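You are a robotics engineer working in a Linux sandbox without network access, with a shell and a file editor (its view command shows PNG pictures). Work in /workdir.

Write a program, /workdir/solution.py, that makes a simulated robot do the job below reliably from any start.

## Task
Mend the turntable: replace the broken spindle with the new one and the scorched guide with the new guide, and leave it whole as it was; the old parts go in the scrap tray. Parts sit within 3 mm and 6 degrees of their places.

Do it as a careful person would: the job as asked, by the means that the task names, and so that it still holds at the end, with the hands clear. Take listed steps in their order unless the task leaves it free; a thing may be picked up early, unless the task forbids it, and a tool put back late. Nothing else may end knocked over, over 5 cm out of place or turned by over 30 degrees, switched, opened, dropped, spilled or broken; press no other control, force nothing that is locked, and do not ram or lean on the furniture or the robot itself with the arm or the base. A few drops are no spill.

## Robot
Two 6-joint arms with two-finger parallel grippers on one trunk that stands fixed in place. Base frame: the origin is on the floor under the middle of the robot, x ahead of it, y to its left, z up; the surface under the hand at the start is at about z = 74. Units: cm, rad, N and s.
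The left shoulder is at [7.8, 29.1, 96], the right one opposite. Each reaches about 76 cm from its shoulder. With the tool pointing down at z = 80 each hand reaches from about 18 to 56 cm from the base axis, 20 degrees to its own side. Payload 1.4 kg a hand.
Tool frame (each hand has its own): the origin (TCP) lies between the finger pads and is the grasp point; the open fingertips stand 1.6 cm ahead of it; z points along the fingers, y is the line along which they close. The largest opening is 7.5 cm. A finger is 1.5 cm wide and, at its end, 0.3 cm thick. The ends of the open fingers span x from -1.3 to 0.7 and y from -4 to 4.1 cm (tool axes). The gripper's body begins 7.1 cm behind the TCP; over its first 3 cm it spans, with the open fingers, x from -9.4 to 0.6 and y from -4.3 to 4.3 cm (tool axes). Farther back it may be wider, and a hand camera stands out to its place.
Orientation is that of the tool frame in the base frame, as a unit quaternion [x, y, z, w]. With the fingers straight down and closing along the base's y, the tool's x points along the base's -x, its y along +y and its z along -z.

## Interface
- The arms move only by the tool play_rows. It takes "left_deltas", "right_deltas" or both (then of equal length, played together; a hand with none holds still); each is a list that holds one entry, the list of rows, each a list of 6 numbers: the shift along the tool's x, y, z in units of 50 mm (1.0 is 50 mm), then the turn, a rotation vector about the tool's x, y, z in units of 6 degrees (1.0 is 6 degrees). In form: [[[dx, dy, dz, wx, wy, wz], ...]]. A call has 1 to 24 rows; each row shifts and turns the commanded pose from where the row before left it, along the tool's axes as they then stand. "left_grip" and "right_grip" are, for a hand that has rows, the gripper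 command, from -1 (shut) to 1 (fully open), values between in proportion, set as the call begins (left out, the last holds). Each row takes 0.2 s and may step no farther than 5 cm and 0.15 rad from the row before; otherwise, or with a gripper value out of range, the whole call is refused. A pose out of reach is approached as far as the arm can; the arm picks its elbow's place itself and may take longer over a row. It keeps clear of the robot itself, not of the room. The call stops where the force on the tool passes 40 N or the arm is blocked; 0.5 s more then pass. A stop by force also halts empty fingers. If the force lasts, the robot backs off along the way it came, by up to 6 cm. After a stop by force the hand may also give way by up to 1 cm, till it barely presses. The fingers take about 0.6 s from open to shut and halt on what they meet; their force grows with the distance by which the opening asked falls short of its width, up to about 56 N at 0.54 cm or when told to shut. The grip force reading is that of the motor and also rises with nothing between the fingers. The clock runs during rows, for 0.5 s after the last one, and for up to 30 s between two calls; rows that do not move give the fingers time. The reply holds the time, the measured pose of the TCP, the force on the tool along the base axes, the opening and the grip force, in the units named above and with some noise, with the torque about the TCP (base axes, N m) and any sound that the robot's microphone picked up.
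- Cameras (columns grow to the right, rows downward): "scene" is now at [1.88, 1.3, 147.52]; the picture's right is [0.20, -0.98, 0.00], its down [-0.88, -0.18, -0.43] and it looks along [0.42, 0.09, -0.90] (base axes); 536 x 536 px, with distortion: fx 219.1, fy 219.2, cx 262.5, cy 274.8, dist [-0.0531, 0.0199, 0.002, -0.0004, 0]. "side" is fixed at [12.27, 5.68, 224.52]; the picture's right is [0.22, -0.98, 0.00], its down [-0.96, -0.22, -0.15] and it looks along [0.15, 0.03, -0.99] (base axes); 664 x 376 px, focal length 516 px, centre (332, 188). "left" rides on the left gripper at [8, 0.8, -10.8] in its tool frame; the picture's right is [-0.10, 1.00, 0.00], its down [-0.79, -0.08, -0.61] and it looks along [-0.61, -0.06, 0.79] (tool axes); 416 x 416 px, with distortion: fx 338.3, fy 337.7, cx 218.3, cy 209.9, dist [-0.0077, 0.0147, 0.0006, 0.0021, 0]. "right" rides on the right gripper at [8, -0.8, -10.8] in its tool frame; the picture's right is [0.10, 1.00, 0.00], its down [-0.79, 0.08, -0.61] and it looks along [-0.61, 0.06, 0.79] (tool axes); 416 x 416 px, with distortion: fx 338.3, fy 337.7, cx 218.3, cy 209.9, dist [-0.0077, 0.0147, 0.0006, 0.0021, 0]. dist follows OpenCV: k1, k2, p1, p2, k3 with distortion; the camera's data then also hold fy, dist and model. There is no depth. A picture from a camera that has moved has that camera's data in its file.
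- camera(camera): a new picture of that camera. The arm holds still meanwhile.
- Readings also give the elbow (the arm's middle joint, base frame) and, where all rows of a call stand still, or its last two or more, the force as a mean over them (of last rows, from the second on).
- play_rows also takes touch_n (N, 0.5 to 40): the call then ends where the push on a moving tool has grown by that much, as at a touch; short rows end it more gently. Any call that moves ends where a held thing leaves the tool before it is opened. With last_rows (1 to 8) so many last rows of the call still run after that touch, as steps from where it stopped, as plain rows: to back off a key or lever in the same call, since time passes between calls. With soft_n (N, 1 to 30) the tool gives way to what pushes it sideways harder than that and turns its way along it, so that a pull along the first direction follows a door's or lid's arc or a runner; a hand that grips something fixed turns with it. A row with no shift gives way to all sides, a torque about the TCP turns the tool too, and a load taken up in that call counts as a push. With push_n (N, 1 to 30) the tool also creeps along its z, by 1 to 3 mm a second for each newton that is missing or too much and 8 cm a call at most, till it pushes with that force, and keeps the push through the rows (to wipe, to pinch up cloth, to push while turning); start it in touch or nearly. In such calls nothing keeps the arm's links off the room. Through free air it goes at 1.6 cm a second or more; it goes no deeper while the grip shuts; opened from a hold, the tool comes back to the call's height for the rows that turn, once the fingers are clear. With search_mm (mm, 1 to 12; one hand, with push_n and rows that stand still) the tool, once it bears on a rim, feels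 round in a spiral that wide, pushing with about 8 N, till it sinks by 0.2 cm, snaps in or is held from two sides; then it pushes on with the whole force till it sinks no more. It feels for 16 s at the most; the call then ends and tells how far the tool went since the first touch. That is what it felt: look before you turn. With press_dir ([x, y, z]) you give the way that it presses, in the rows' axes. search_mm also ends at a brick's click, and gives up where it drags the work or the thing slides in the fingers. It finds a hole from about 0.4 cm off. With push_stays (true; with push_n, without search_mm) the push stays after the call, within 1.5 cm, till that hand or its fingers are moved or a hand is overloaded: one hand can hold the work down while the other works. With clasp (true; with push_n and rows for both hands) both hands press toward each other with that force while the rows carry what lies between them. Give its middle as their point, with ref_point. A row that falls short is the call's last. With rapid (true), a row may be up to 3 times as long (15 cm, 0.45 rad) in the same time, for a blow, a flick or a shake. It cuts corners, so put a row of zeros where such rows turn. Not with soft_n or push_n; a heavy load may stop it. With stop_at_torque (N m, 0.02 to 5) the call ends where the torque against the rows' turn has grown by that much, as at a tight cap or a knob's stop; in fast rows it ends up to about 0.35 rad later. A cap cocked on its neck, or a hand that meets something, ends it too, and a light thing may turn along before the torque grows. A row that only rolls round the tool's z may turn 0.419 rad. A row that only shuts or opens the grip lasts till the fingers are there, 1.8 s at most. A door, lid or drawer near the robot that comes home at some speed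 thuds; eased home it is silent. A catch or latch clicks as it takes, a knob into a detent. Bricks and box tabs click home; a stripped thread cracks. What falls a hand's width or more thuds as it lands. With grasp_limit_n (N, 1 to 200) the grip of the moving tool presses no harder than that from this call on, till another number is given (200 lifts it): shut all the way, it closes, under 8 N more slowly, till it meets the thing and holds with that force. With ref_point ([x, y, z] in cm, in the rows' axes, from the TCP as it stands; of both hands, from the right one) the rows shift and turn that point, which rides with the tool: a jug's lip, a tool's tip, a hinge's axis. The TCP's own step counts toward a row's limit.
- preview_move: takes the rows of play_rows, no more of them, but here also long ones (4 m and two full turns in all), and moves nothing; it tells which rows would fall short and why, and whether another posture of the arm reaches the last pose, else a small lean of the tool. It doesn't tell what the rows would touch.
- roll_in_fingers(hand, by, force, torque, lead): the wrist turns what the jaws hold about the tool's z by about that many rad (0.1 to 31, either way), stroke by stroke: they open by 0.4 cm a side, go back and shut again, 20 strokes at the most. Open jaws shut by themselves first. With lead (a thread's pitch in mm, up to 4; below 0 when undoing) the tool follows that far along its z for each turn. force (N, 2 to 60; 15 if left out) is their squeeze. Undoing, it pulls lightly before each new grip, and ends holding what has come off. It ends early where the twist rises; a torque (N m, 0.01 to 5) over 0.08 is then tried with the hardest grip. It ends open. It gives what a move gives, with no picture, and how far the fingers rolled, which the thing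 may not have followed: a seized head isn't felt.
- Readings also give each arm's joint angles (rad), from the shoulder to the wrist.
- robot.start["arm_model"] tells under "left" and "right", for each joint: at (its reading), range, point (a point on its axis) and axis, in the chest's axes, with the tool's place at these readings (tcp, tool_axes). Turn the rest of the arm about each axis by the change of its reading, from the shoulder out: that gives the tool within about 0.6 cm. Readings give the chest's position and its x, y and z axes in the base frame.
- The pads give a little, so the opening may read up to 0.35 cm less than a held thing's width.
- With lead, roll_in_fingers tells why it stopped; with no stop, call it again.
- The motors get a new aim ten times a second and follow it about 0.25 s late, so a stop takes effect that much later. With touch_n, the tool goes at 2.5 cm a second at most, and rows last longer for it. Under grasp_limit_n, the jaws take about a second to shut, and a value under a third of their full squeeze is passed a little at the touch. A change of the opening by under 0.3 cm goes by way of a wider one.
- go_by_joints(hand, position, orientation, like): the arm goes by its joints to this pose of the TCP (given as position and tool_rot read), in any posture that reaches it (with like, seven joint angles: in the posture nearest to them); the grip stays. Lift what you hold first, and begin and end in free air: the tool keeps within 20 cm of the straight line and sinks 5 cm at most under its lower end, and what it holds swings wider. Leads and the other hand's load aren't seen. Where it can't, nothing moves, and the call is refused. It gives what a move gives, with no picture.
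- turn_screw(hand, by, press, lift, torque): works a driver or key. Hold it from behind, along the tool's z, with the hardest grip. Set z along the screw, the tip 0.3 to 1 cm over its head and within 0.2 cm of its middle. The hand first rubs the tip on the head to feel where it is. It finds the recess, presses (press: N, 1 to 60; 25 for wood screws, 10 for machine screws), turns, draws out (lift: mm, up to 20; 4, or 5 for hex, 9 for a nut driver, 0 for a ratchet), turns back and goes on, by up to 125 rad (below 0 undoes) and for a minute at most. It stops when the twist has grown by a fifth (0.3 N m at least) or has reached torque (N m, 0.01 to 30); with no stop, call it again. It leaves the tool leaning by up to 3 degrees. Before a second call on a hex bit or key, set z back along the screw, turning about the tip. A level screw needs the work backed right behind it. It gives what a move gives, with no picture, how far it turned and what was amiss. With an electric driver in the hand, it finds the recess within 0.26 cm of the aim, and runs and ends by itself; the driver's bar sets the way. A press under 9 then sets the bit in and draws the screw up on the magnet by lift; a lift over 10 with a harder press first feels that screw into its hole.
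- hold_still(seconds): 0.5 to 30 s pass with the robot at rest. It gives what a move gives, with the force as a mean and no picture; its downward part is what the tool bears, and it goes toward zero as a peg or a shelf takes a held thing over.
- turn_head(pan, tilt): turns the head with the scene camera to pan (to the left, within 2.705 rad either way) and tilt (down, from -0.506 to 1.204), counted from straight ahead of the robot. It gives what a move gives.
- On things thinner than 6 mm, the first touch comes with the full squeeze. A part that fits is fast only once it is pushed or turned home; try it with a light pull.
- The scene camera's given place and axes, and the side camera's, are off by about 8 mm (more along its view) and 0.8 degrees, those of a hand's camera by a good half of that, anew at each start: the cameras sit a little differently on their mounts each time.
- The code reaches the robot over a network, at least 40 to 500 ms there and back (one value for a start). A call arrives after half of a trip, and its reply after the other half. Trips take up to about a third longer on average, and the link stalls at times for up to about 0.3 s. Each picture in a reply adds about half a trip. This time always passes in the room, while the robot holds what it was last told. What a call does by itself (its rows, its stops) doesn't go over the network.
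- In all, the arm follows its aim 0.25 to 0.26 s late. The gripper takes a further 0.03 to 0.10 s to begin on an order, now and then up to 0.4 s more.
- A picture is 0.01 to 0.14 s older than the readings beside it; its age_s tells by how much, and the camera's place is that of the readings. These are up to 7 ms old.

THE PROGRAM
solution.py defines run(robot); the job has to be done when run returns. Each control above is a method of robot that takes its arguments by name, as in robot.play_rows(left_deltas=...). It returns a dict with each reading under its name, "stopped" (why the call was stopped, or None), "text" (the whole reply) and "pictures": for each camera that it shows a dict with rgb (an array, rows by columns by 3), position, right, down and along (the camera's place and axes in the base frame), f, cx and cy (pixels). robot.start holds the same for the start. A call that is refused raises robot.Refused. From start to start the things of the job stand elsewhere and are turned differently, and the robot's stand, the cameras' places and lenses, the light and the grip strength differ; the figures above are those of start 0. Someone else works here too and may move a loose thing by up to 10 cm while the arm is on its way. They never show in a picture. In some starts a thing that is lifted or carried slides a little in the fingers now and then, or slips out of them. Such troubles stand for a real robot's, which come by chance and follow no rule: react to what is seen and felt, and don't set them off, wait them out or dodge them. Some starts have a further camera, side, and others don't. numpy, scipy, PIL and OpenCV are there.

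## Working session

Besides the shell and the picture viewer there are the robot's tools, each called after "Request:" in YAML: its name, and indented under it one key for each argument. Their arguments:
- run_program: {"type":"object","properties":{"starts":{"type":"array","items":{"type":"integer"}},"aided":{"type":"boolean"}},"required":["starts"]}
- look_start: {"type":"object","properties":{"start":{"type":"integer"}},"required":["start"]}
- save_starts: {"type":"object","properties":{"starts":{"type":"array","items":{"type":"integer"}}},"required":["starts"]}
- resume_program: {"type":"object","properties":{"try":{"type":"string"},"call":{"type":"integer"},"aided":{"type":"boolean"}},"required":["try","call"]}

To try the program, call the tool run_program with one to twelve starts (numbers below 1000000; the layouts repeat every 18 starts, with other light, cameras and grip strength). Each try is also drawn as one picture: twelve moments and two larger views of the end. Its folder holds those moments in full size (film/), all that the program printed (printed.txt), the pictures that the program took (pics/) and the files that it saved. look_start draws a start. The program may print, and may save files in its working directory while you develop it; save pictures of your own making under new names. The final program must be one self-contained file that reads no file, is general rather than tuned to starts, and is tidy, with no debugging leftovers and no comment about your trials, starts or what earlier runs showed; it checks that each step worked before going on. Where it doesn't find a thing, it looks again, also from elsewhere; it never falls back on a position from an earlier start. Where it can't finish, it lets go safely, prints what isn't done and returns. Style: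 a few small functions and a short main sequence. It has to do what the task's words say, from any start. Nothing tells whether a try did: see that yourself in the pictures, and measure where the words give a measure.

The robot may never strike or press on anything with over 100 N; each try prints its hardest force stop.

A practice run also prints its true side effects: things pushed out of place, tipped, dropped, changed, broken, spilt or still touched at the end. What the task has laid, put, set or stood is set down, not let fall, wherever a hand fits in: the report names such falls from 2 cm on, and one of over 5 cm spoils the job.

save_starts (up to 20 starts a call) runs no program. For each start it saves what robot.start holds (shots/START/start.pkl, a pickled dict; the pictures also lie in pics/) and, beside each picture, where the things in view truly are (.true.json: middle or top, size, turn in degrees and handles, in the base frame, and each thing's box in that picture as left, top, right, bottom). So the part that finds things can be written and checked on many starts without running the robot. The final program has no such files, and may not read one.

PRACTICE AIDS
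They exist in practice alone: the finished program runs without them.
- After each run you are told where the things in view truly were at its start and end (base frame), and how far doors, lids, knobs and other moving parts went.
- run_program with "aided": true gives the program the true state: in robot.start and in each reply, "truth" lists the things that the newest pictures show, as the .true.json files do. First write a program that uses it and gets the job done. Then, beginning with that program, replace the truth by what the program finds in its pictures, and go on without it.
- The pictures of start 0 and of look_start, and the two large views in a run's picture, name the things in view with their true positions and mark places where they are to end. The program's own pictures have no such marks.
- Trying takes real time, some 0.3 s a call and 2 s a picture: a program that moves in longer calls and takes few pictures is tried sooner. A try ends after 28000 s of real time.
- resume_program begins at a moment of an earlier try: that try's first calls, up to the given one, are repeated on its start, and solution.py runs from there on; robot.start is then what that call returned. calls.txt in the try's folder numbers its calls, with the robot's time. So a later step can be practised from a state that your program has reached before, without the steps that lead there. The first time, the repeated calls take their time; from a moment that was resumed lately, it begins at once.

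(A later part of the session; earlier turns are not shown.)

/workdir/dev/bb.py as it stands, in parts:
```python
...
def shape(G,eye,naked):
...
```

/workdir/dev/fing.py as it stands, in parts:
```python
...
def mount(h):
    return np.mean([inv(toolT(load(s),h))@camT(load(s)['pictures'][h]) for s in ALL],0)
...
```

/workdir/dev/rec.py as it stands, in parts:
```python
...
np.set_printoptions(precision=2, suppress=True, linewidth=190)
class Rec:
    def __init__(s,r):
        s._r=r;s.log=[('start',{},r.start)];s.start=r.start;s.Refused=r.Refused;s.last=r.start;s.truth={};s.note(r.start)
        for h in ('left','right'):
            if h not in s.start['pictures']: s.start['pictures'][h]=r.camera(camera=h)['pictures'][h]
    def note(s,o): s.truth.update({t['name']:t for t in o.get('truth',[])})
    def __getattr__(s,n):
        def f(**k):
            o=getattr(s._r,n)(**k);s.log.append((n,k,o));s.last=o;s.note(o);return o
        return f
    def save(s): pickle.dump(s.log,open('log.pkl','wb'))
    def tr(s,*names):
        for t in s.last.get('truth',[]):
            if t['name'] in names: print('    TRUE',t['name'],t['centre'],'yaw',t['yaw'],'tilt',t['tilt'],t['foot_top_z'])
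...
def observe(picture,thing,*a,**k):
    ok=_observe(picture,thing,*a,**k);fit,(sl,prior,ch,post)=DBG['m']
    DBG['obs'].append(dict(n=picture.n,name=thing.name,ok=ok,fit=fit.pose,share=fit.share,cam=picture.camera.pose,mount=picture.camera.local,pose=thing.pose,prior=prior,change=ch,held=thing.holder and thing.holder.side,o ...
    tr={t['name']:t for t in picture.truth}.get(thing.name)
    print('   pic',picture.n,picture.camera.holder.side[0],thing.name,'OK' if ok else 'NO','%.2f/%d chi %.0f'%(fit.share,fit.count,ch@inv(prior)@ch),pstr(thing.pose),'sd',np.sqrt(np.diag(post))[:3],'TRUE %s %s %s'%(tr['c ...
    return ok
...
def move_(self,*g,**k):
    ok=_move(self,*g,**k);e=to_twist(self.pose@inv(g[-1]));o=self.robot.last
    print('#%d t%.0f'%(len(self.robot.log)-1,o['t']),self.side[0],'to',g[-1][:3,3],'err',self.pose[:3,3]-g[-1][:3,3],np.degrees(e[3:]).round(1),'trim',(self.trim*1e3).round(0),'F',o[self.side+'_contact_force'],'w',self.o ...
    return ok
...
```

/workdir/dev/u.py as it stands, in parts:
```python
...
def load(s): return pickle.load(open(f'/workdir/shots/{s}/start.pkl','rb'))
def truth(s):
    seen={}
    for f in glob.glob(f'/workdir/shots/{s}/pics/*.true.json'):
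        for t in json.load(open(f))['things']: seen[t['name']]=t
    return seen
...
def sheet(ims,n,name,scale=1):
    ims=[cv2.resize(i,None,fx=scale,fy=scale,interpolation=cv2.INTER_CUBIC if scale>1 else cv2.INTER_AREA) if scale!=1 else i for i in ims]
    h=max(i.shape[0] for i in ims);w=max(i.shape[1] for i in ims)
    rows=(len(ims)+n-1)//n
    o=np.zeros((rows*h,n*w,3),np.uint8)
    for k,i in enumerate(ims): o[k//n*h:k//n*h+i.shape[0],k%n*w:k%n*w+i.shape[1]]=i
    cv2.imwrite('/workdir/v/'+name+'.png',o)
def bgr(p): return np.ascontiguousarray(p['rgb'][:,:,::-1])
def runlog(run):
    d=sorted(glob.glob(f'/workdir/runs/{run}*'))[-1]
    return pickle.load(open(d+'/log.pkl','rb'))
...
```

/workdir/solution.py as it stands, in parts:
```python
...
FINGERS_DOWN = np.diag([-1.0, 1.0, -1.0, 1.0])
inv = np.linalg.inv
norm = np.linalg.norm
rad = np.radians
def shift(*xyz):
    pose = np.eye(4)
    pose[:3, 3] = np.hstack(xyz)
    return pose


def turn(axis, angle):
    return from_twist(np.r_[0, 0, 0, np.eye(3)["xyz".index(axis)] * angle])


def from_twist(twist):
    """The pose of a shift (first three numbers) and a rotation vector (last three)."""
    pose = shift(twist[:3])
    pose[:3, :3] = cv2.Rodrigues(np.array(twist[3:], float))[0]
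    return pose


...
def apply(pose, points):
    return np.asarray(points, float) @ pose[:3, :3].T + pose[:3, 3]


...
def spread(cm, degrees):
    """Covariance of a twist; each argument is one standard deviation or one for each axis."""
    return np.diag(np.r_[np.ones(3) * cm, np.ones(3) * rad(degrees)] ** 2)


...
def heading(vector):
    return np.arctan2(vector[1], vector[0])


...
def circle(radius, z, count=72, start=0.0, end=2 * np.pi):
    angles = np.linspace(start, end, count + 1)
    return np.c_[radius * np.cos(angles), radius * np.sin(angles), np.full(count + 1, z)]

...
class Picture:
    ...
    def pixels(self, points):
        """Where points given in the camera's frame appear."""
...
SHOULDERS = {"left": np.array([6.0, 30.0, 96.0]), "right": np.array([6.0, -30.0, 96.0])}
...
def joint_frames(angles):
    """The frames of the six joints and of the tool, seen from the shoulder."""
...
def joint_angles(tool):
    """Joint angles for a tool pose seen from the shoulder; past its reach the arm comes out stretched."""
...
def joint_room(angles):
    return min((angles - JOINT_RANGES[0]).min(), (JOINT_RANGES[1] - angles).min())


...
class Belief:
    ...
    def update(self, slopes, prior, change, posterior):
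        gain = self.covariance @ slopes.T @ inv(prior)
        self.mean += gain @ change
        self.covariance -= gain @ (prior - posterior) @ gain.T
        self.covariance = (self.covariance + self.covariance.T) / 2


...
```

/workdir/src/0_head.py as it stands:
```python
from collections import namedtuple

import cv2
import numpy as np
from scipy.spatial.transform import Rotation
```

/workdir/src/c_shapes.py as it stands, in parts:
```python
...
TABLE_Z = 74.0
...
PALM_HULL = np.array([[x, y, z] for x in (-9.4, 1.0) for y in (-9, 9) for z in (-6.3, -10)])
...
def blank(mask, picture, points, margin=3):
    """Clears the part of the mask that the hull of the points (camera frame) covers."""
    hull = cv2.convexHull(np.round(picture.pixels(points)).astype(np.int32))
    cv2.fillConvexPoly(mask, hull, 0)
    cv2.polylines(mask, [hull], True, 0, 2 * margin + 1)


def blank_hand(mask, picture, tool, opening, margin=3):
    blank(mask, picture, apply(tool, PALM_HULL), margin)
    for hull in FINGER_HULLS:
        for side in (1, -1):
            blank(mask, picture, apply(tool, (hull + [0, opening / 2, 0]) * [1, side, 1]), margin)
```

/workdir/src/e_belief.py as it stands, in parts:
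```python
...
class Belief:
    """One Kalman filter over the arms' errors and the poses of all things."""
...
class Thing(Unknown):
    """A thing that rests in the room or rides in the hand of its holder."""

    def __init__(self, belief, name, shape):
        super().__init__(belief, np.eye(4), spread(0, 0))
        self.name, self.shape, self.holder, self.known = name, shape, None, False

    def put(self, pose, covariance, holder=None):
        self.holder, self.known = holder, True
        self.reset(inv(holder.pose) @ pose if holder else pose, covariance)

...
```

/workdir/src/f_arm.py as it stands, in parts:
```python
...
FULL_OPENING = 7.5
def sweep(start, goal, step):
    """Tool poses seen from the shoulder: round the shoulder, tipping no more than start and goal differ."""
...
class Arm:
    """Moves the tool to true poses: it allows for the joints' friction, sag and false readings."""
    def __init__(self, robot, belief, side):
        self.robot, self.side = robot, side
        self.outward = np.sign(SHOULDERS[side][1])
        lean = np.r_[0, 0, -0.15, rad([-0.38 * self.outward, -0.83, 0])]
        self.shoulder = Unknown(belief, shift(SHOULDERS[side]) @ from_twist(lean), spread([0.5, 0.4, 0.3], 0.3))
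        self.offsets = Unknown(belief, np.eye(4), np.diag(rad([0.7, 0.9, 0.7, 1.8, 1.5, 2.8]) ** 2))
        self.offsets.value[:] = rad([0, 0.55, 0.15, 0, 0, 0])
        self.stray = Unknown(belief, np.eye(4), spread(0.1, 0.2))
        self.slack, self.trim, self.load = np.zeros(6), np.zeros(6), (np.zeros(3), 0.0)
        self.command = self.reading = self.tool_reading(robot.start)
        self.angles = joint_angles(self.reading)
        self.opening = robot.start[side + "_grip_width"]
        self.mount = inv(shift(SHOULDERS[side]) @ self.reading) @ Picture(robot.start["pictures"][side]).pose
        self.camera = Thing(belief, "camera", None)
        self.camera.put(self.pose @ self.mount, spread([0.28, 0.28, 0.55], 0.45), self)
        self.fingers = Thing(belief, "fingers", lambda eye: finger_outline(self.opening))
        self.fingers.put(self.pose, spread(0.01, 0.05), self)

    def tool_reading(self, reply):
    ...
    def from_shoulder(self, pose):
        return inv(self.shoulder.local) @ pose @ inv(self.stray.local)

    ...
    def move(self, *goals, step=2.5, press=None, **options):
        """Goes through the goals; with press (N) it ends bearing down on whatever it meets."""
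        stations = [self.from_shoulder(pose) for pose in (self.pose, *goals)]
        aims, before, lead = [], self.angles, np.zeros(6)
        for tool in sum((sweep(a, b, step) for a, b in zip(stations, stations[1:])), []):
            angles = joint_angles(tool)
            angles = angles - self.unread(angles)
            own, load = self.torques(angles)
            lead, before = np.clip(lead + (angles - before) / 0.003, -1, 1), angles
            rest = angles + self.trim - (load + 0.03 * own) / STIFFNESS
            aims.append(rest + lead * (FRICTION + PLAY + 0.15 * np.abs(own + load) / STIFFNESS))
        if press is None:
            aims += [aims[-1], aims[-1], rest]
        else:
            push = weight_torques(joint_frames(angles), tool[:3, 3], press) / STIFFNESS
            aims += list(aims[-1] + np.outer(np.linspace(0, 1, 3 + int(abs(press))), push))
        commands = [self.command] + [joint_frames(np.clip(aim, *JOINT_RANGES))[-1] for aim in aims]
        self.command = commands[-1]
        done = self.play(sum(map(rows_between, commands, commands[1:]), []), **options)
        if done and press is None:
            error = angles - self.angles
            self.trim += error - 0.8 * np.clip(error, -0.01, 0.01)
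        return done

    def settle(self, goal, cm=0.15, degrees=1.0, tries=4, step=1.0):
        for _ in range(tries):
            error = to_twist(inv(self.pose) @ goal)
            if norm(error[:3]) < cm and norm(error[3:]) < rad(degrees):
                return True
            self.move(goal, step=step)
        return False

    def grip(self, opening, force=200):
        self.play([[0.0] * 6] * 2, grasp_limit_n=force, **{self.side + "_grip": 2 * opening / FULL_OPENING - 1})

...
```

```bash
cd /workdir; python - <<'E'
s=open('src/f_arm.py').read()
s=s.replace('''        if done and press is None:
            error = angles - self.angles
            self.trim += error - 0.8 * np.clip(error, -0.01, 0.01)
''','''        if done and press is None and joint_room(angles) > 0.03:
            error = np.clip(angles - self.angles, -0.04, 0.04)
            self.trim = np.clip(self.trim + 0.8 * error - 0.55 * np.clip(error, -0.01, 0.01), -0.08, 0.08)
''')
s=s.replace('''        self.fingers.put(self.pose, spread(0.01, 0.05), self)
''','''        self.fingers.put(self.pose, spread(0.01, 0.05), self)
''')
s=s.replace('Thing(belief, "camera", None)','Thing(belief, "camera")')
open('src/f_arm.py','w').write(s)
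s=open('src/e_belief.py').read()
s=s.replace('''    def __init__(self, belief, name, shape):
        super().__init__(belief, np.eye(4), spread(0, 0))
        self.name, self.shape, self.holder, self.known = name, shape, None, False
''','''    def __init__(self, belief, name, shape=None, solids=(), balls=np.zeros((0, 4))):
        super().__init__(belief, np.eye(4), spread(0, 0))
        self.name, self.shape, self.solids, self.balls = name, shape, solids, balls
        self.holder, self.known = None, False
''')
open('src/e_belief.py','w').write(s)
s=open('dev/rec.py').read()
s=s.replace("        for h in ('left','right'):\n","        for h in ('left','right'):\n            if s.start['t']>1:\n                P=s.start['pictures']\n                try: s.start=dict(r.go_by_joints(hand=h,position=s.start[h+'_position'],orientation=s.start[h+'_tool_rot']),pictures={})\n                except r.Refused as e: print('refused',e)\n        for h in ('left','right'):\n")
open('dev/rec.py','w').write(s)
E
cat >> src/c_shapes.py <<'E'


# ---------------------------------------------------------------- solids

Solid = namedtuple("Solid", "middle half rounding")


def box(x, y, z):
    return Solid(np.mean([x, y, z], 1), np.ptp([x, y, z], 1) / 2, 0.0)


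def cylinder(radius, z):
    return box((0, 0), (0, 0), z)._replace(rounding=radius)


def distances(solid, points):
    beyond = np.abs(points - solid.middle) - solid.half
    level = norm(np.maximum(beyond[:, :2], 0), axis=1) + np.minimum(beyond[:, :2].max(1), 0) - solid.rounding
    beyond = np.c_[level, beyond[:, 2]]
    return norm(np.maximum(beyond, 0), axis=1) + np.minimum(beyond.max(1), 0)


def balls(points, radius):
    return np.c_[points, np.full(len(points), radius)]


def placed(pose, some_balls):
    return np.c_[apply(pose, some_balls[:, :3]), some_balls[:, 3]]


def hand_balls(opening):
    edges = [([0.6, 0.15, 1.25, 0.15], [0.5, 0.4, -1.3, 0.4]), ([0.5, 0.4, -1.3, 0.4], [0, 1.5, -7, 1.5]),
             ([-0.35, 0.15, 1.25, 0.15], [-2.7, 0.3, -1.4, 0.3]), ([-2.7, 0.3, -1.4, 0.3], [-8, 0.5, -7, 0.8])]
    finger = np.concatenate([np.linspace(a, b, 6) for a, b in edges]) + [0, opening / 2, 0, 0]
    return np.r_[finger, finger * [1, -1, 1, 1], BODY_BALLS]


BODY_BALLS = np.r_[balls([[x, y, -9.5] for x in (-7.5, -4.4, -1.3) for y in (-4.5, -1.5, 1.5, 4.5)], 2.6),
                   balls([[-4.4, 0, z] for z in (-14, -17, -20)], 4.2), [[3, 0, -12.5, 1.5], [8.8, 0, -11.8, 2.8]]]
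TABLE_SOLID = box((-100, 200), (-200, 200), (0, TABLE_Z))
ROBOT_SOLIDS = (box((-20, 15), (-45, 45), (85, 92.5)), box((-20, 13), (-40, 40), (90, 160)))
BASE_SOLIDS = (box((-15.3, 15.3), (-15.1, 15.1), (-5, 0.0)), box((14.5, 15.3), (-15.1, 15.1), (0, 4.6)),
               box((-15.3, -9.3), (-15.1, 15.1), (-5, 0.4)), box((9.3, 15), (-15.1, 15.1), (-5, 0.4)),
               box((-15, 15), (9.3, 15.1), (-5, 0.4)), box((-15, 15), (-15.1, -9.3), (-5, 0.4)),
               box((-15, 15), (14.7, 15.1), (-5, 0.9)), box((-15, 15), (-15.1, -14.7), (-5, 0.9)),
               box((-13, 13), (-17.2, 17.2), (-5, -4.6)), box((21, 60), (-30, 38), (-5, 24)))
TRAY_SOLIDS = (box((-11.5, 11.5), (-12.5, 12.5), (0, 0.4)),
               *(box((x - 0.25, x + 0.25), (-12.5, 12.5), (0, 3)) for x in (-11.3, 11.3)),
               *(box((-11.5, 11.5), (y - 0.25, y + 0.25), (0, 3)) for y in (-12.3, 12.3)))
E
cat > src/g_bench.py <<'E'

# ---------------------------------------------------------------- moving about the bench

SIGHT = np.array([-0.42, 0.0, 0.9075])


class GiveUp(Exception):
    """The job cannot go on."""


class Bench:
    """Both arms and all things; finds ways and viewpoints that keep clear of them."""

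    def __init__(self, robot):
        self.belief = Belief()
        self.left, self.right = Arm(robot, self.belief, "left"), Arm(robot, self.belief, "right")
        self.things = []

    def add(self, *description):
        self.things.append(Thing(self.belief, *description))
        return self.things[-1]

    def other(self, arm):
        return self.left if arm is self.right else self.right

    def arm_balls(self, arm, pose, opening=None):
        """The hand, what it holds and the forearm."""
        joints = (arm.shoulder.local @ joint_frames(joint_angles(arm.from_shoulder(pose))))[:, :3, 3]
        held = [placed(pose @ thing.local, thing.balls) for thing in self.things if thing.holder is arm]
        return np.concatenate([placed(pose, hand_balls(arm.opening if opening is None else opening)), *held,
                               balls(np.linspace((joints[2] + joints[3]) / 2, joints[3], 4), 5.0)])

    def gap(self, arm, some_balls, but=()):
        """The least distance from the balls to anything but this arm and the things named."""
        points, radii = some_balls[:, :3], some_balls[:, 3]
        found = [distances(solid, points) - radii for solid in (TABLE_SOLID,)]
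        found += [np.where(radii < 5, distances(solid, points) - radii, 99) for solid in ROBOT_SOLIDS]
        others = [self.arm_balls(self.other(arm), self.other(arm).pose) + [0, 0, 0, 1.5]]
        for thing in self.things:
            if thing.known and not thing.holder and thing not in but:
                found += [distances(solid, apply(inv(thing.pose), points)) - radii for solid in thing.solids]
                others.append(placed(thing.pose, thing.balls))
        others = np.concatenate(others)
        return min(np.min(found), (cdist(points, others[:, :3]) - others[:, 3] - radii[:, None]).min())

    def allows(self, arm, pose, gap=1.0, room=0.08, opening=None, but=()):
        return arm.room(pose) > room and self.gap(arm, self.arm_balls(arm, pose, opening), but) > gap

    def route(self, arm, goal):
        """Stations of a free way to the goal, as low as will do, or None."""
        start = arm.pose
        gap = min(1.5, *(self.gap(arm, self.arm_balls(arm, pose)) - 0.15 for pose in (start, goal)))
        room = min(0.03, arm.room(start) - 0.01)
        for out, height in product((0, 6, 12), (0, 82, 86, 90, 95, 100)):
            way = [start, *(self.lifted(arm, pose, height, out) for pose in (start, goal)), goal]
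            tools = [arm.from_shoulder(pose) for pose in way]
            passed = (arm.shoulder.local @ tool @ arm.stray.local
                      for a, b in zip(tools, tools[1:]) for tool in sweep(a, b, 2.0))
            if all(self.allows(arm, pose, gap, room) for pose in passed):
                return way[1:]
        return None

    @staticmethod
    def lifted(arm, pose, height, out):
        ahead = np.clip(36 - pose[0, 3], 0, out)
        pose = shift(ahead, 0, max(0, height - pose[2, 3])) @ pose
        swing = turn("z", heading(pose[:3, 3] - SHOULDERS[arm.side]))
        pivot = shift(pose[:3, 3]) @ swing
        leaning = [pivot @ turn("y", -rad(lean)) @ inv(pivot) @ pose for lean in (0, 10, 20, 30)]
        return next((tool for tool in leaning[:1 if arm.load[1] else 4] if arm.room(tool) > 0.08), pose)

    def travel(self, arm, goal, step=3.0):
        way = self.route(arm, goal)
        return way is not None and arm.move(*way, step=step)

    def viewpoints(self, arm, point, distance, elevation=65, azimuth=0):
        """Tool poses from which the hand's camera sees the point, those nearest to the wish first."""
        ahead = heading(point - SHOULDERS[arm.side])
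        wishes = product(range(-120, 121, 15), (-30, -20, -10, 0, 10), (0.7, 0.85, 1, 1.2, 1.45), (0, -25, 25))
        for aside, higher, farther, roll in sorted(wishes, key=lambda w: norm(np.subtract(w, (0, 0, 1, 0))
                                                                              / (45, 12, 0.25, 25))):
            view = (turn("z", ahead + rad(azimuth + aside)) @ turn("y", rad(elevation + higher - 65)) @ FINGERS_DOWN
                    @ from_twist(np.r_[0, 0, 0, SIGHT * rad(roll)]))
            pose = shift(point) @ view @ shift(-arm.mount[:3, 3] - SIGHT * distance * farther)
            ray = np.linspace(apply(pose, arm.mount[:3, 3]), point, 12)[:9]
            if self.allows(arm, pose, 2.0, 0.12) and self.gap(arm, balls(ray, 0.0)) > 0:
                yield pose

    def face(self, arm, point, distance, elevation=65, azimuth=0):
        """Turns the hand's camera toward a point."""
        return any(self.travel(arm, pose) for pose in islice(self.viewpoints(arm, point, distance, elevation, azimuth), 8))

    def look(self, arm):
        """A picture from the hand's camera, with both hands masked out."""
        picture = arm.look()
        if arm.opening > FULL_OPENING - 0.1:
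            observe(picture, arm.fingers)
        blank_hand(picture.free, picture, inv(arm.camera.local), arm.opening)
        other = self.other(arm)
        tool = inv(arm.camera.pose) @ other.pose
        for x, y, z, radius in placed(inv(arm.camera.pose), self.arm_balls(other, other.pose)):
            if z > 3 and radius > 1.4 and np.hypot(x, y) < 1.5 * z:
                centre = np.round(picture.pixels(np.array([x, y, z]))).astype(int)
                cv2.circle(picture.free, centre.tolist(), int(radius * picture.focal[0] / z), 0, -1)
        if tool[2, 3] > 12:
            blank_fingers(picture.free, picture, tool, other.opening, 5)
        return picture
E
python - <<'E'
s=open('src/c_shapes.py').read()
s=s.replace('''def blank_hand(mask, picture, tool, opening, margin=3):
    blank(mask, picture, apply(tool, PALM_HULL), margin)
''','''def blank_hand(mask, picture, tool, opening, margin=3):
    blank(mask, picture, apply(tool, PALM_HULL), margin)
    blank_fingers(mask, picture, tool, opening, margin)


def blank_fingers(mask, picture, tool, opening, margin):
''')
open('src/c_shapes.py','w').write(s)
s=open('src/0_head.py').read()
s=s.replace("namedtuple\n","namedtuple\nfrom itertools import islice, product\n").replace("from scipy.spatial.tr","from scipy.spatial.distance import cdist\nfrom scipy.spatial.tr")
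open('src/0_head.py','w').write(s)
s=open('dev/rec.py').read()
s=s.replace("    print('   pic'","    if thing.name!='fingers' or not ok: print('   pic'")
open('dev/rec.py','w').write(s)
E
cat > dev/y0.py <<'E'
def tool(p,az,lean=0,side=0): return shift(p)@turn('z',rad(az))@turn('x',rad(side))@turn('y',-rad(lean))@FINGERS_DOWN
def setup(r,hub):
    global bench,base,tray,L,R
    bench=Bench(r);L,R=bench.left,bench.right;base=bench.add('base',base_outline,BASE_SOLIDS);base.put(shift(hub,79),spread(.01,.01))
    tray=bench.add('tray',None,TRAY_SOLIDS);tray.put(shift(hub[0]+6.5,hub[1]-32,74),spread(.01,.01))
    return base.pose[:3,3]
def see(a,*things):
    p=bench.look(a)
    for t in things: observe(p,t)
    return p
def up(z): return shift(0,0,z)
E
cat > dev/y3.py <<'E'
def main(r):
    hub=setup(r,(38,8))
    L.move(shift(-3,-3,12)@L.pose);R.move(shift(-3,-3,5)@R.pose);L.grip(7.5);R.grip(7.5)
    L.move(tool((30,42,97),20));R.move(tool((30,-30,97),0))
    for d,el,az in [(36,60,0),(28,55,-45),(24,75,0)]: bench.face(L,hub,d,el,az);see(L,base)
    L.move(tool((30,42,97),20))
    for d,el,az in [(36,60,0),(28,55,45),(24,75,0)]: bench.face(R,hub,d,el,az);see(R,base)
    for d,el,az in [(20,85,0),(20,65,-60),(20,45,-90),(20,70,60),(20,35,-120)]: bench.face(R,np.array([25,-9.6,76.5]),d,el,az);see(R,base)
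    G=tool((38,8,79.55),60,15)@shift(-.2,-.7,-1.39)
    R.grip(5.4);bench.travel(R,up(4)@G);see(R,base)
    bench.face(L,hub,24,40);see(L,base)
    R.settle(up(2)@G);see(R,base);see(L,base)
E
cat src/[0a-g]*.py dev/rec.py dev/y0.py dev/y3.py > solution.py
```

```text
(no output)
```

Request:
resume_program:
  try: "008_start18"
  call: 104
  aided: true

```text
start 18: the program ran to its end; ended at 190 s after 45 calls; force stops 0; side effects: none; picture: runs/018_start18/film.png
truly, at the start (base frame, cm): new guide middle [32.1, 41.1, 74.7], turned -68.0 degrees; glass platter middle [38.0, 8.0, 81.1], turned -90.0 degrees; new spindle middle [25.0, -9.6, 75.4], turned 23.0 degrees; scrap top [44.5, -24.0, 74.4], turned -90.0 degrees; drilled block middle [26.5, -17.0, 74.8], turned -90.0 degrees; first new guide wheel middle [35.2, 33.7, 74.7], turned to 0.0 degrees (shut 0.0, open 360.0); scrap tray middle [44.5, -24.0, 75.5], turned -90.0 degrees
truly, at the end (base frame, cm): new guide middle [32.1, 41.1, 74.7], turned -68.0 degrees; glass platter middle [37.5, 62.6, 75.2], turned -4.0 degrees; new spindle middle [25.0, -9.6, 75.4], turned 23.0 degrees; broken spindle middle [38.3, 7.8, 79.0], turned -90.0 degrees; scorched guide middle [37.9, 8.8, 79.4], turned -39.0 degrees; scrap top [44.5, -24.0, 74.4], turned -90.0 degrees; first scorched guide wheel middle [44.2, 3.8, 79.2], turned to -51.1 degrees (shut 0.0, open 360.0); third scorched guide wheel middle [30.5, 5.9, 79.2], turned to 37.9 degrees (shut 0.0, open 360.0); second scorched guide wheel middle [39.2, 16.7, 79.7], turned to -5.8 degrees (shut 0.0, open 360.0); drilled block middle [26.5, -17.0, 74.8], turned -90.0 degrees; leaflet middle [70.8, 14.5, 87.3], turned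 -103.0 degrees; scrap tray middle [44.5, -24.0, 75.5], turned -90.0 degrees
truly, parts that move: first new guide wheel turns from 0 (shut) to 360 (open) degrees: 0 at the start, 0 to 0 on the way, 0 at the end; third scorched guide wheel turns from 0 (shut) to 360 (open) degrees: 37.9 at the start, 37.9 to 37.9 on the way, 37.9 at the end; first scorched guide wheel turns from 0 (shut) to 360 (open) degrees: -51.1 at the start, -51.1 to -51.1 on the way, -51.1 at the end; second scorched guide wheel turns from 0 (shut) to 360 (open) degrees: -5.8 at the start, -5.8 to -5.8 on the way, -5.8 at the end; third new guide wheel turns from 0 (shut) to 360 (open) degrees: -0 at the start, -0 to -0 on the way, -0 at the end
 0.1 -0.2 -0.2] trim [ -0.   6. -13.   7.   0.  -1.] F [2.9, 2.2, 0.8] w 7.49   
   pic 17 r base OK 0.98/171 chi 1 [38.  8. 79.] yaw -0.0 tilt 0.0 sd [0.02 0.02 0.04] 
#18 t145 r to [35.7   5.73 89.78] err [0.11 0.05 0.02] [0.1 0.2 0.1] trim [ -0.   4. -10.   6.   1.  -1.] F [-2.4, -3.0, -1.8] w 7.49   
   pic 19 r base OK 1.00/138 chi 3 [38.  8. 79.] yaw -0.0 tilt 0.0 sd [0.02 0.02 0.03] 
#20 t149 r to [25.88 -7.5  83.6 ] err [-0.06  0.23  0.03] [-0.1 -0.3  0.4] trim [-2.  4. -9.  6.  0. -2.] F [-0.7, -0.4, -0.7] w 7.49   
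   pic 21 r fingers NO 0.55/104 chi 0 [25.81 -7.22 83.64] yaw 48.2 tilt 160.2 sd [0.01 0.01 0.02] 
   pic 21 r base OK 1.00/22 chi 2 [38.  8. 79.] yaw -0.0 tilt 0.0 sd [0.07 0.06 0.14] 
#22 t154 r to [25.23 -8.74 83.9 ] err [ 0.12  0.16 -0.11] [ 0.2 -0.1 -0. ] trim [-1.  3. -8.  8.  1. -3.] F [2.4, 0.7, -1.0] w 7.49   
   pic 23 r base OK 1.00/23 chi 3 [38.  8. 79.] yaw -0.0 tilt 0.0 sd [0.07 0.06 0.17] 
#24 t157 r to [23.56 -5.8  87.  ] err [ 0.02 -0.1  -0.06] [-0. -0.  0.] trim [-2.  3. -9.  9.  0. -3.] F [-0.4, -0.4, -0.1] w 7.49   
   pic 25 r base OK 0.91/43 chi 1 [38.  8. 79.] yaw -0.0 tilt 0.0 sd [0.06 0.07 0.16] 
#27 t164 r to [24.28 -9.2  83.91] err [-0.05 -0.02  0.16] [0.1 0.2 0.1] trim [ -1.   4. -10.   7.   1.  -3.] F [1.3, 0.8, -0.4] w 7.49   
   pic 28 r base OK 1.00/40 chi 0 [38.  8. 79.] yaw -0.0 tilt 0.0 sd [0.04 0.07 0.09] 
#30 t172 r to [24.98 -3.16 85.73] err [ 0.12 -0.09  0.01] [-0.2  0.2  0.1] trim [-0.  4. -8.  6.  1. -1.] F [0.1, -1.3, 0.4] w 7.49   
   pic 31 r base OK 0.84/36 chi 9 [38.  8. 79.] yaw -0.0 tilt 0.0 sd [0.04 0.04 0.1 ] 
#34 t181 r to [38.52  7.51 84.94] err [-0.5  -0.04 -0.61] [-0.4  0.4 -0. ] trim [ -1.   3. -17.   9.   0.  -2.] F [-1.7, -1.9, -1.0] w 5.38   
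   pic 35 r base OK 0.95/94 chi 1 [38.  8. 79.] yaw -0.0 tilt 0.0 sd [0.03 0.03 0.02] 
#36 t186 l to [27.82 18.67 94.97] err [0.03 0.13 0.07] [ 0.2 -0.2  0.1] trim [ 3.  3. -3.  0.  3.  1.] F [0.6, 1.1, 0.6] w 7.49   
   pic 37 l base OK 0.93/181 chi 2 [38.  8. 79.] yaw -0.0 tilt 0.0 sd [0.02 0.03 0.04] 
#38 t188 r to [38.52  7.51 82.94] err [0.15 0.08 0.25] [-0.  -0.2  0. ] trim [-1.  2. -9.  5. -0. -2.] F [3.9, 4.7, -0.1] w 5.38   
#39 t189 r to [38.52  7.51 82.94] err [ 0.04 -0.07 -0.02] [-0.3 -0.1  0. ] trim [-1.  2. -8.  4. -1. -1.] F [-2.3, -3.3, -0.6] w 5.38   
   pic 40 r base OK 0.93/81 chi 0 [38.  8. 79.] yaw -0.0 tilt 0.0 sd [0.03 0.02 0.02] 
   pic 41 l base OK 0.93/176 chi 0 [38.  8. 79.] yaw -0.0 tilt 0.0 sd [0.02 0.02 0.03]
```

```bash
cd /workdir/dev; cat > sh.py <<'E'
from u import *
import sys
L=runlog(sys.argv[1]);ids=[int(x) for x in sys.argv[2].split(',')];k=float(sys.argv[3]) if len(sys.argv)>3 else 1
ims=[]
for i in ids:
    im=bgr(list(L[i][2]['pictures'].values())[0]).copy();im=cv2.resize(im[:360],None,fx=k,fy=k,interpolation=cv2.INTER_CUBIC);cv2.putText(im,str(i),(5,im.shape[0]-8),0,.8,(0,255,0),2);ims.append(im)
sheet(ims,int(sys.argv[4]) if len(sys.argv)>4 else 4,'a')
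E
python sh.py 018 21,23,25,28,31,40,41,19 1.15
```

```text
(no output)
```

View /workdir/v/a.png

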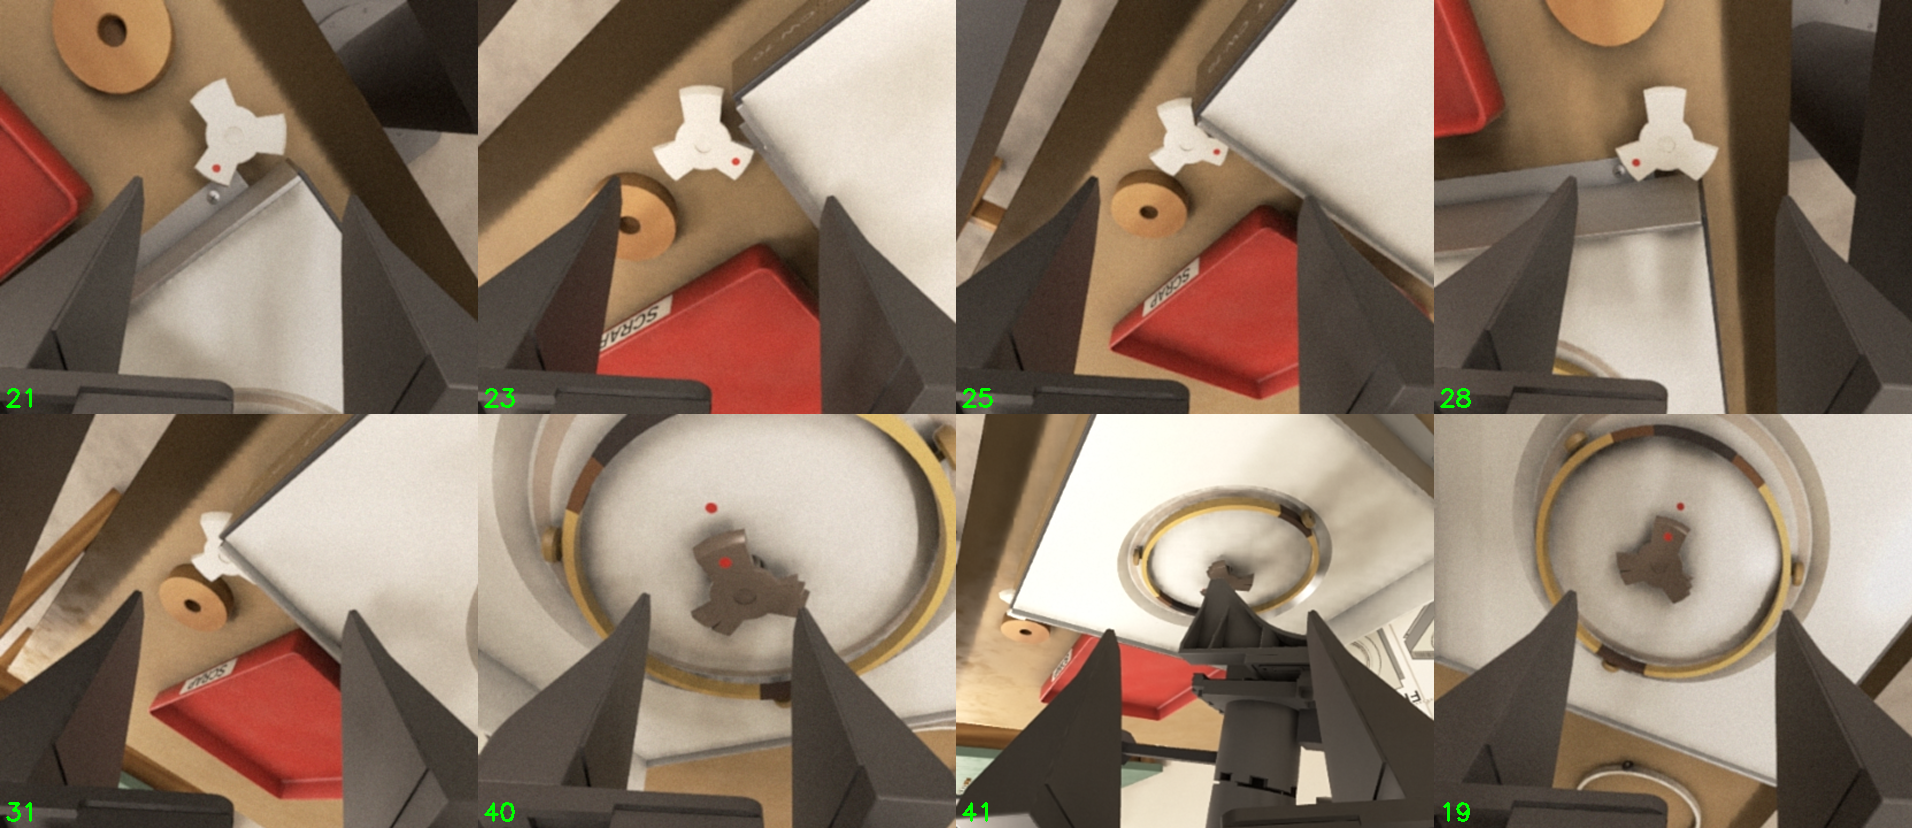

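```bash
cd /workdir; head -3 runs/018_start18/calls.txt | cut -c1-150; tail -2 runs/018_start18/calls.txt| cut -c1-150; python - <<'E'
s=open('dev/rec.py').read()
a=s.index('class Rec');b=s.index('DBG=')
s=s[:a]+'''SNAP=globals().get('SNAP')
BENCH=[]
def plain(v): return isinstance(v,(np.ndarray,float,int,bool,str,np.generic,type(None))) or type(v) in (tuple,list) and all(map(plain,v))
def objects(b):
    O={'bench':b,'belief':b.belief}
    for a in (b.left,b.right):
        O[a.side]=a
        for k,v in vars(a).items():
            if isinstance(v,Unknown): O[a.side+k]=v
    for t in b.things: O[t.name]=t
    return O
def snapshot(b):
    return pickle.dumps({n:{k:(('arm',v.side) if isinstance(v,Arm) else v) for k,v in vars(o).items() if (plain(v) or isinstance(v,Arm)) and k not in ('balls','solids','rests')} for n,o in objects(b).items()})
def restore(b):
    if not SNAP: return False
    import base64,zlib
    D=pickle.loads(zlib.decompress(base64.b64decode(SNAP)))
    for n,o in objects(b).items():
        for k,v in D.get(n,{}).items():
            if n=='belief':
                cur=getattr(o,k);cur[tuple(slice(0,m) for m in v.shape)]=v
            else: setattr(o,k,getattr(b,v[1]) if type(v) is tuple and len(v)==2 and isinstance(v[0],str) and v[0]=='arm' else v)
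    return True
_binit=Bench.__init__
def binit(self,r): _binit(self,r);BENCH.append(self)
Bench.__init__=binit
class Rec:
    def __init__(s,r):
        s._r=r;s.start=dict(r.start);s.log=[('start',{},s.start)];s.Refused=r.Refused;s.last=r.start;s.truth={};s.note(r.start);s.snaps={};s.n0=globals().get('CALL0',0)
        if s.start['t']>1:
            if not SNAP:
                for h in ('left','right'): s.start.update(r.go_by_joints(hand=h,position=s.start[h+'_position'],orientation=s.start[h+'_tool_rot']));s.n0+=1
            s.start['pictures']={h:r.camera(camera=h)['pictures'][h] for h in ('left','right')};s.n0+=2
        s.log+=[('none',{},{})]*s.n0
    def note(s,o): s.truth.update({t['name']:t for t in o.get('truth',[])})
    def snap(s):
        if BENCH: s.snaps[len(s.log)-1]=snapshot(BENCH[0])
    def __getattr__(s,n):
        def f(**k):
            if n!='camera': s.snap()
            o=getattr(s._r,n)(**k);s.log.append((n,k,o));s.last=o;s.note(o);return o
        return f
    def save(s):
        s.snap();pickle.dump(s.log,open('log.pkl','wb'));pickle.dump(s.snaps,open('snaps.pkl','wb'))
    def tr(s,*names):
        for t in s.last.get('truth',[]):
            if t['name'] in names: print('    TRUE',t['name'],t['centre'],'yaw',t['yaw'],'tilt',t['tilt'],t['foot_top_z'])
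def run(robot):
    r=Rec(robot)
    try: main(r)
    finally: r.save()
'''+s[b:]
s=s.replace("o.get('sound','')","[(k,v) for k,v in o.items() if 'sound' in k or 'heard' in k or 'micro' in k] or ''")
open('dev/rec.py','w').write(s)
E
cat > mk.py <<'E'
import sys,glob,pickle,zlib,base64
script=sys.argv[1];out=''.join(open(f).read() for f in sorted(glob.glob('/workdir/src/*.py')))
if script!='final':
    if len(sys.argv)>2:
        out+='CALL0=%s\n'%sys.argv[3]
        f=glob.glob('/workdir/runs/%s*/snaps.pkl'%sys.argv[2])
        if f: out+='SNAP=%r\n'%base64.b64encode(zlib.compress(pickle.load(open(sorted(f)[0],'rb'))[int(sys.argv[3])]))
    out+=''.join(open('/workdir/dev/%s.py'%n).read() for n in ['rec']+script.split('+'))
open('/workdir/solution.py','w').write(out);compile(out,'solution.py','exec')
E
cat > dev/y3.py <<'E'
def main(r):
    hub=setup(r,(38,8))
    L.move(shift(-3,-3,12)@L.pose);R.move(shift(-3,-3,5)@R.pose);L.grip(7.5);R.grip(7.5)
    L.move(tool((30,42,97),20));R.move(tool((30,-30,97),0))
    for d,el,az in [(36,60,0),(28,55,-45)]: bench.face(L,hub,d,el,az);see(L,base)
    L.move(tool((30,42,97),20))
    for d,el,az in [(36,60,0),(24,65,45)]: bench.face(R,hub,d,el,az);see(R,base)
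    G=tool((38,8,79.6),60,15)@shift(-.1,.7,-1.39)
    R.grip(5.4);bench.travel(R,up(3)@G)
    bench.face(L,hub,24,40,30);see(L,base)
    R.settle(up(1.5)@G);see(R,base);R.settle(G);see(R,base)
    R.grip(0,25);print(R.opening,r.last['right_gripper_force']);see(R,base);r.tr('broken spindle')
    for z in (.7,1.5,3): R.move(up(z)@G,step=.4);see(R,base);r.tr('broken spindle')
    R.move(up(6)@G)
    p=np.array([38,8,85.])
    for az,lean,z in [(-40,40,86),(-70,40,86)]:
        L.move(shift(0,0,z-85)@tool(p,az,lean+15)@shift(-L.mount[:3,3]-SIGHT*22));see(L,base)
    for lean in (50,80):
        R.move(tool((38,8,90),60,lean));see(L,base);see(R);r.tr('broken spindle')
    R.move(tool((38,-14,88),30,15))
    for d,el,az in [(16,85,0),(16,65,0),(17,45,0),(16,65,-90)]: bench.face(L,hub,d,el,az);see(L,base)
    bench.travel(L,tool((30,42,97),20))
E
python mk.py y0+y3 008 104
```

```text
1 2.8 s play_rows
2 4.9 s play_rows
3 5.0 s camera
148 189.5 s camera
149 189.6 s camera
```

Request:
resume_program:
  try: "008_start18"
  call: 104
  aided: true

```text
start 18: the program ran to its end; ended at 211 s after 61 calls; force stops 0; side effects: tt spindle old is still touched; picture: runs/019_start18/film.png
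truly, at the start (base frame, cm): new guide middle [32.1, 41.1, 74.7], turned -68.0 degrees; glass platter middle [38.0, 8.0, 81.1], turned -90.0 degrees; new spindle middle [25.0, -9.6, 75.4], turned 23.0 degrees; scrap top [44.5, -24.0, 74.4], turned -90.0 degrees; drilled block middle [26.5, -17.0, 74.8], turned -90.0 degrees; first new guide wheel middle [35.2, 33.7, 74.7], turned to 0.0 degrees (shut 0.0, open 360.0); scrap tray middle [44.5, -24.0, 75.5], turned -90.0 degrees
truly, at the end (base frame, cm): new guide middle [32.1, 41.1, 74.7], turned -68.0 degrees; glass platter middle [37.5, 62.6, 75.2], turned -4.0 degrees; new spindle middle [25.0, -9.6, 75.4], turned 23.0 degrees; broken spindle middle [38.7, -14.5, 85.9], turned -119.0 degrees; scorched guide middle [37.9, 8.8, 79.4], turned -39.0 degrees; scrap top [44.5, -24.0, 74.4], turned -90.0 degrees; drilled block middle [26.5, -17.0, 74.8], turned -90.0 degrees; scrap tray middle [44.5, -24.0, 75.5], turned -90.0 degrees; first scorched guide wheel middle [44.2, 3.8, 79.2], turned to -51.1 degrees (shut 0.0, open 360.0); third scorched guide wheel middle [30.5, 5.9, 79.2], turned to 37.9 degrees (shut 0.0, open 360.0); leaflet middle [70.8, 14.5, 87.3], turned -103.0 degrees
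truly, parts that move: first new guide wheel turns from 0 (shut) to 360 (open) degrees: 0 at the start, 0 to 0 on the way, 0 at the end; third scorched guide wheel turns from 0 (shut) to 360 (open) degrees: 37.9 at the start, 37.9 to 37.9 on the way, 37.9 at the end; first scorched guide wheel turns from 0 (shut) to 360 (open) degrees: -51.1 at the start, -51.1 to -51.1 on the way, -51.1 at the end; second scorched guide wheel turns from 0 (shut) to 360 (open) degrees: -5.8 at the start, -5.8 to -5.8 on the way, -5.8 at the end; third new guide wheel turns from 0 (shut) to 360 (open) degrees: -0 at the start, -0 to -0 on the way, -0 at the end; second new guide wheel turns from 0 (shut) to 360 (open) degrees: -0 at the start, -0 to -0 on the way, -0 at the end
8] w 3.86   
   pic 143 r base OK 0.95/88 chi 0 [38.  8. 79.] yaw -0.0 tilt 0.0 sd [0.01 0.03 0.02] 
    TRUE broken spindle [37.8, 7.7, 81.4] yaw -90.0 tilt 2 [79.8, 82.9]
#144 t168 r to [37.26  8.12 86.97] err [-0.05  0.06  0.37] [ 0.3 -0.2 -0. ] trim [-1. -0. -0.  4. -5. -3.] F [3.9, 3.4, 0.6] w 3.86   
#145 t172 l to [31.24 12.61 90.21] err [ 0.    0.03 -0.37] [-0.1  0.2  0.3] trim [ 2. -1. -1.  4.  2.  2.] F [1.5, 0.3, -0.7] w 7.49   
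   pic 146 l base OK 0.98/132 chi 3 [38.  8. 79.] yaw -0.0 tilt 0.0 sd [0.04 0.05 0.02] 
#147 t175 l to [34.45 15.37 90.21] err [-0.08  0.   -0.06] [ 0.1 -0.2 -0.1] trim [ 2. -0. -2.  5.  3.  0.] F [-2.1, -0.2, -1.0] w 7.49   
   pic 148 l base OK 0.84/132 chi 3 [38.  8. 79.] yaw -0.0 tilt 0.0 sd [0.02 0.07 0.03] 
#149 t179 r to [38.  8. 90.] err [-0.25 -0.02 -0.23] [-0.5  0.   0.2] trim [-2. -0. -1.  3. -6. -3.] F [-0.1, 0.1, -0.3] w 3.86   
   pic 150 l base OK 0.84/132 chi 1 [38.  8. 79.] yaw -0.0 tilt 0.0 sd [0.02 0.05 0.02] 
    TRUE broken spindle [39.2, 8.8, 88.1] yaw -84.0 tilt 34 [85.1, 91.1]
#152 t183 r to [38.  8. 90.] err [-0.12  0.05 -0.03] [-0.3  0.1  0.1] trim [-3.  0. -1.  0. -7. -3.] F [0.2, 1.5, 0.7] w 3.86   
   pic 153 l base OK 0.87/136 chi 1 [38.  8. 79.] yaw -0.0 tilt 0.0 sd [0.02 0.05 0.02] 
    TRUE broken spindle [39.6, 9.4, 89.3] yaw -66.0 tilt 65 [85.8, 92.8]
#155 t188 r to [ 38. -14.  88.] err [-0.07  0.18  0.04] [ 0.5  0.2 -0.1] trim [-3.  1. -0.  0. -5. -4.] F [-0.3, -0.6, 0.4] w 3.86   
#156 t193 l to [39.03  7.1  85.45] err [-0.39  0.16  0.11] [-0.   0.5  0.3] trim [ 2.  1. -4.  3.  2.  2.] F [-1.8, 1.1, 0.1] w 7.49   
   pic 157 l base OK 0.85/85 chi 1 [38.  8. 79.] yaw -0.0 tilt 0.0 sd [0.02 0.02 0.02] 
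#158 t196 l to [38.61  6.59 82.64] err [ 0.02  0.04 -0.11] [0.1 0.2 0.1] trim [ 1. -1. -3.  3.  2.  1.] F [-1.6, 0.9, -1.1] w 7.49   
   pic 159 l base OK 0.96/65 chi 1 [38.  8. 79.] yaw -0.0 tilt 0.0 sd [0.02 0.04 0.04] 
#160 t198 l to [36.94  7.74 83.57] err [-0.1  -0.05  0.07] [-0.1  0.  -0.1] trim [ 2.  0. -4.  3.  1.  1.] F [-0.4, 0.1, 0.4] w 7.49   
   pic 161 l base OK 1.00/99 chi 1 [38.  8. 79.] yaw -0.0 tilt 0.0 sd [0.02 0.04 0.03] 
#162 t203 l to [36.59  7.39 82.64] err [0.15 0.23 0.01] [ 0.5 -0.1  0.1] trim [ 0. -1. -2.  1.  3. -1.] F [2.1, -1.9, -0.8] w 7.49   
   pic 163 l base OK 1.00/67 chi 2 [38.  8. 79.] yaw -0.0 tilt 0.0 sd [0.04 0.02 0.03] 
#165 t211 l to [30. 42. 97.] err [-0.04 -0.12 -0.03] [ 0.1  0.3 -0.2] trim [ 1. -1. -2.  1.  4.  1.] F [0.0, 0.3, -0.1] w 7.49
```

```bash
cd /workdir; grep -v 'base OK' runs/019_start18/printed.txt | sed -n 12,26p | cut -c1-150; cd dev; python sh.py 019 137,146,150,153,157,159,161,163 1.15
```

```text
#128 t151 r to [37.26  8.12 82.47] err [ 0.08 -0.17 -0.13] [ 0.   0.2 -0.1] trim [1. 3. 0. 3. 1. 0.] F [2.2, 0.7, 0.3] w 5.38   
#129 t153 r to [37.26  8.12 82.47] err [ 0.02 -0.07 -0.12] [ 0.1  0.1 -0.1] trim [ 2.  2. -1.  4.  1.  0.] F [-1.9, -3.2, 0.4] w 5.38   
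#131 t155 r to [37.26  8.12 80.97] err [-0.09 -0.23 -0.15] [-0.1  0.3 -0. ] trim [ 2.  3. -5.  5.  2.  0.] F [-1.2, -2.5, -0.4] w 5.38   
#132 t156 r to [37.26  8.12 80.97] err [-0.11  0.03  0.15] [-0.  -0.2  0.2] trim [ 2.  5. -6.  5.  2.  0.] F [2.3, 1.7, 0.0] w 5.38   
#133 t157 r to [37.26  8.12 80.97] err [-0.08  0.07  0.19] [-0.  -0.2  0.2] trim [ 1.  6. -6.  4.  1.  1.] F [0.3, -0.3, -0.2] w 5.38   
#134 t159 r to [37.26  8.12 80.97] err [0.   0.15 0.17] [ 0.1 -0.3  0.1] trim [ 1.  6. -6.  5.  0.  0.] F [-3.5, -2.0, 0.4] w 5.38   
3.94 21.8
   pic 137 r base NO 0.58/38 chi 4 [38.  8. 79.] yaw -0.0 tilt 0.0 sd [0.03 0.04 0.03] 
    TRUE broken spindle [38.3, 7.8, 79.0] yaw -90.0 tilt 0 [77.6, 80.5]
#138 t162 r to [37.26  8.12 81.67] err [ 0.1   0.08 -0.45] [-0.2 -0.8 -0.1] trim [-0.  5. -9. 16. -5. -1.] F [-0.7, -0.4, -1.4] w 3.94   
    TRUE broken spindle [38.3, 7.8, 79.1] yaw -90.0 tilt 0 [77.6, 80.5]
#140 t164 r to [37.26  8.12 82.47] err [ 0.    0.07 -0.01] [-0.2 -0.1 -0. ] trim [-1.  4. -7. 15. -6. -2.] F [2.3, 2.4, -0.6] w 3.86   [('heard', 'pop
    TRUE broken spindle [38.2, 7.9, 80.3] yaw -90.0 tilt 0 [78.8, 81.7]
#142 t167 r to [37.26  8.12 83.97] err [-0.24 -0.12 -0.33] [-0.8  0.9  0. ] trim [-1. -2.  0.  4. -5. -3.] F [2.2, 2.4, -0.8] w 3.86   
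    TRUE broken spindle [37.8, 7.7, 81.4] yaw -90.0 tilt 2 [79.8, 82.9]
```

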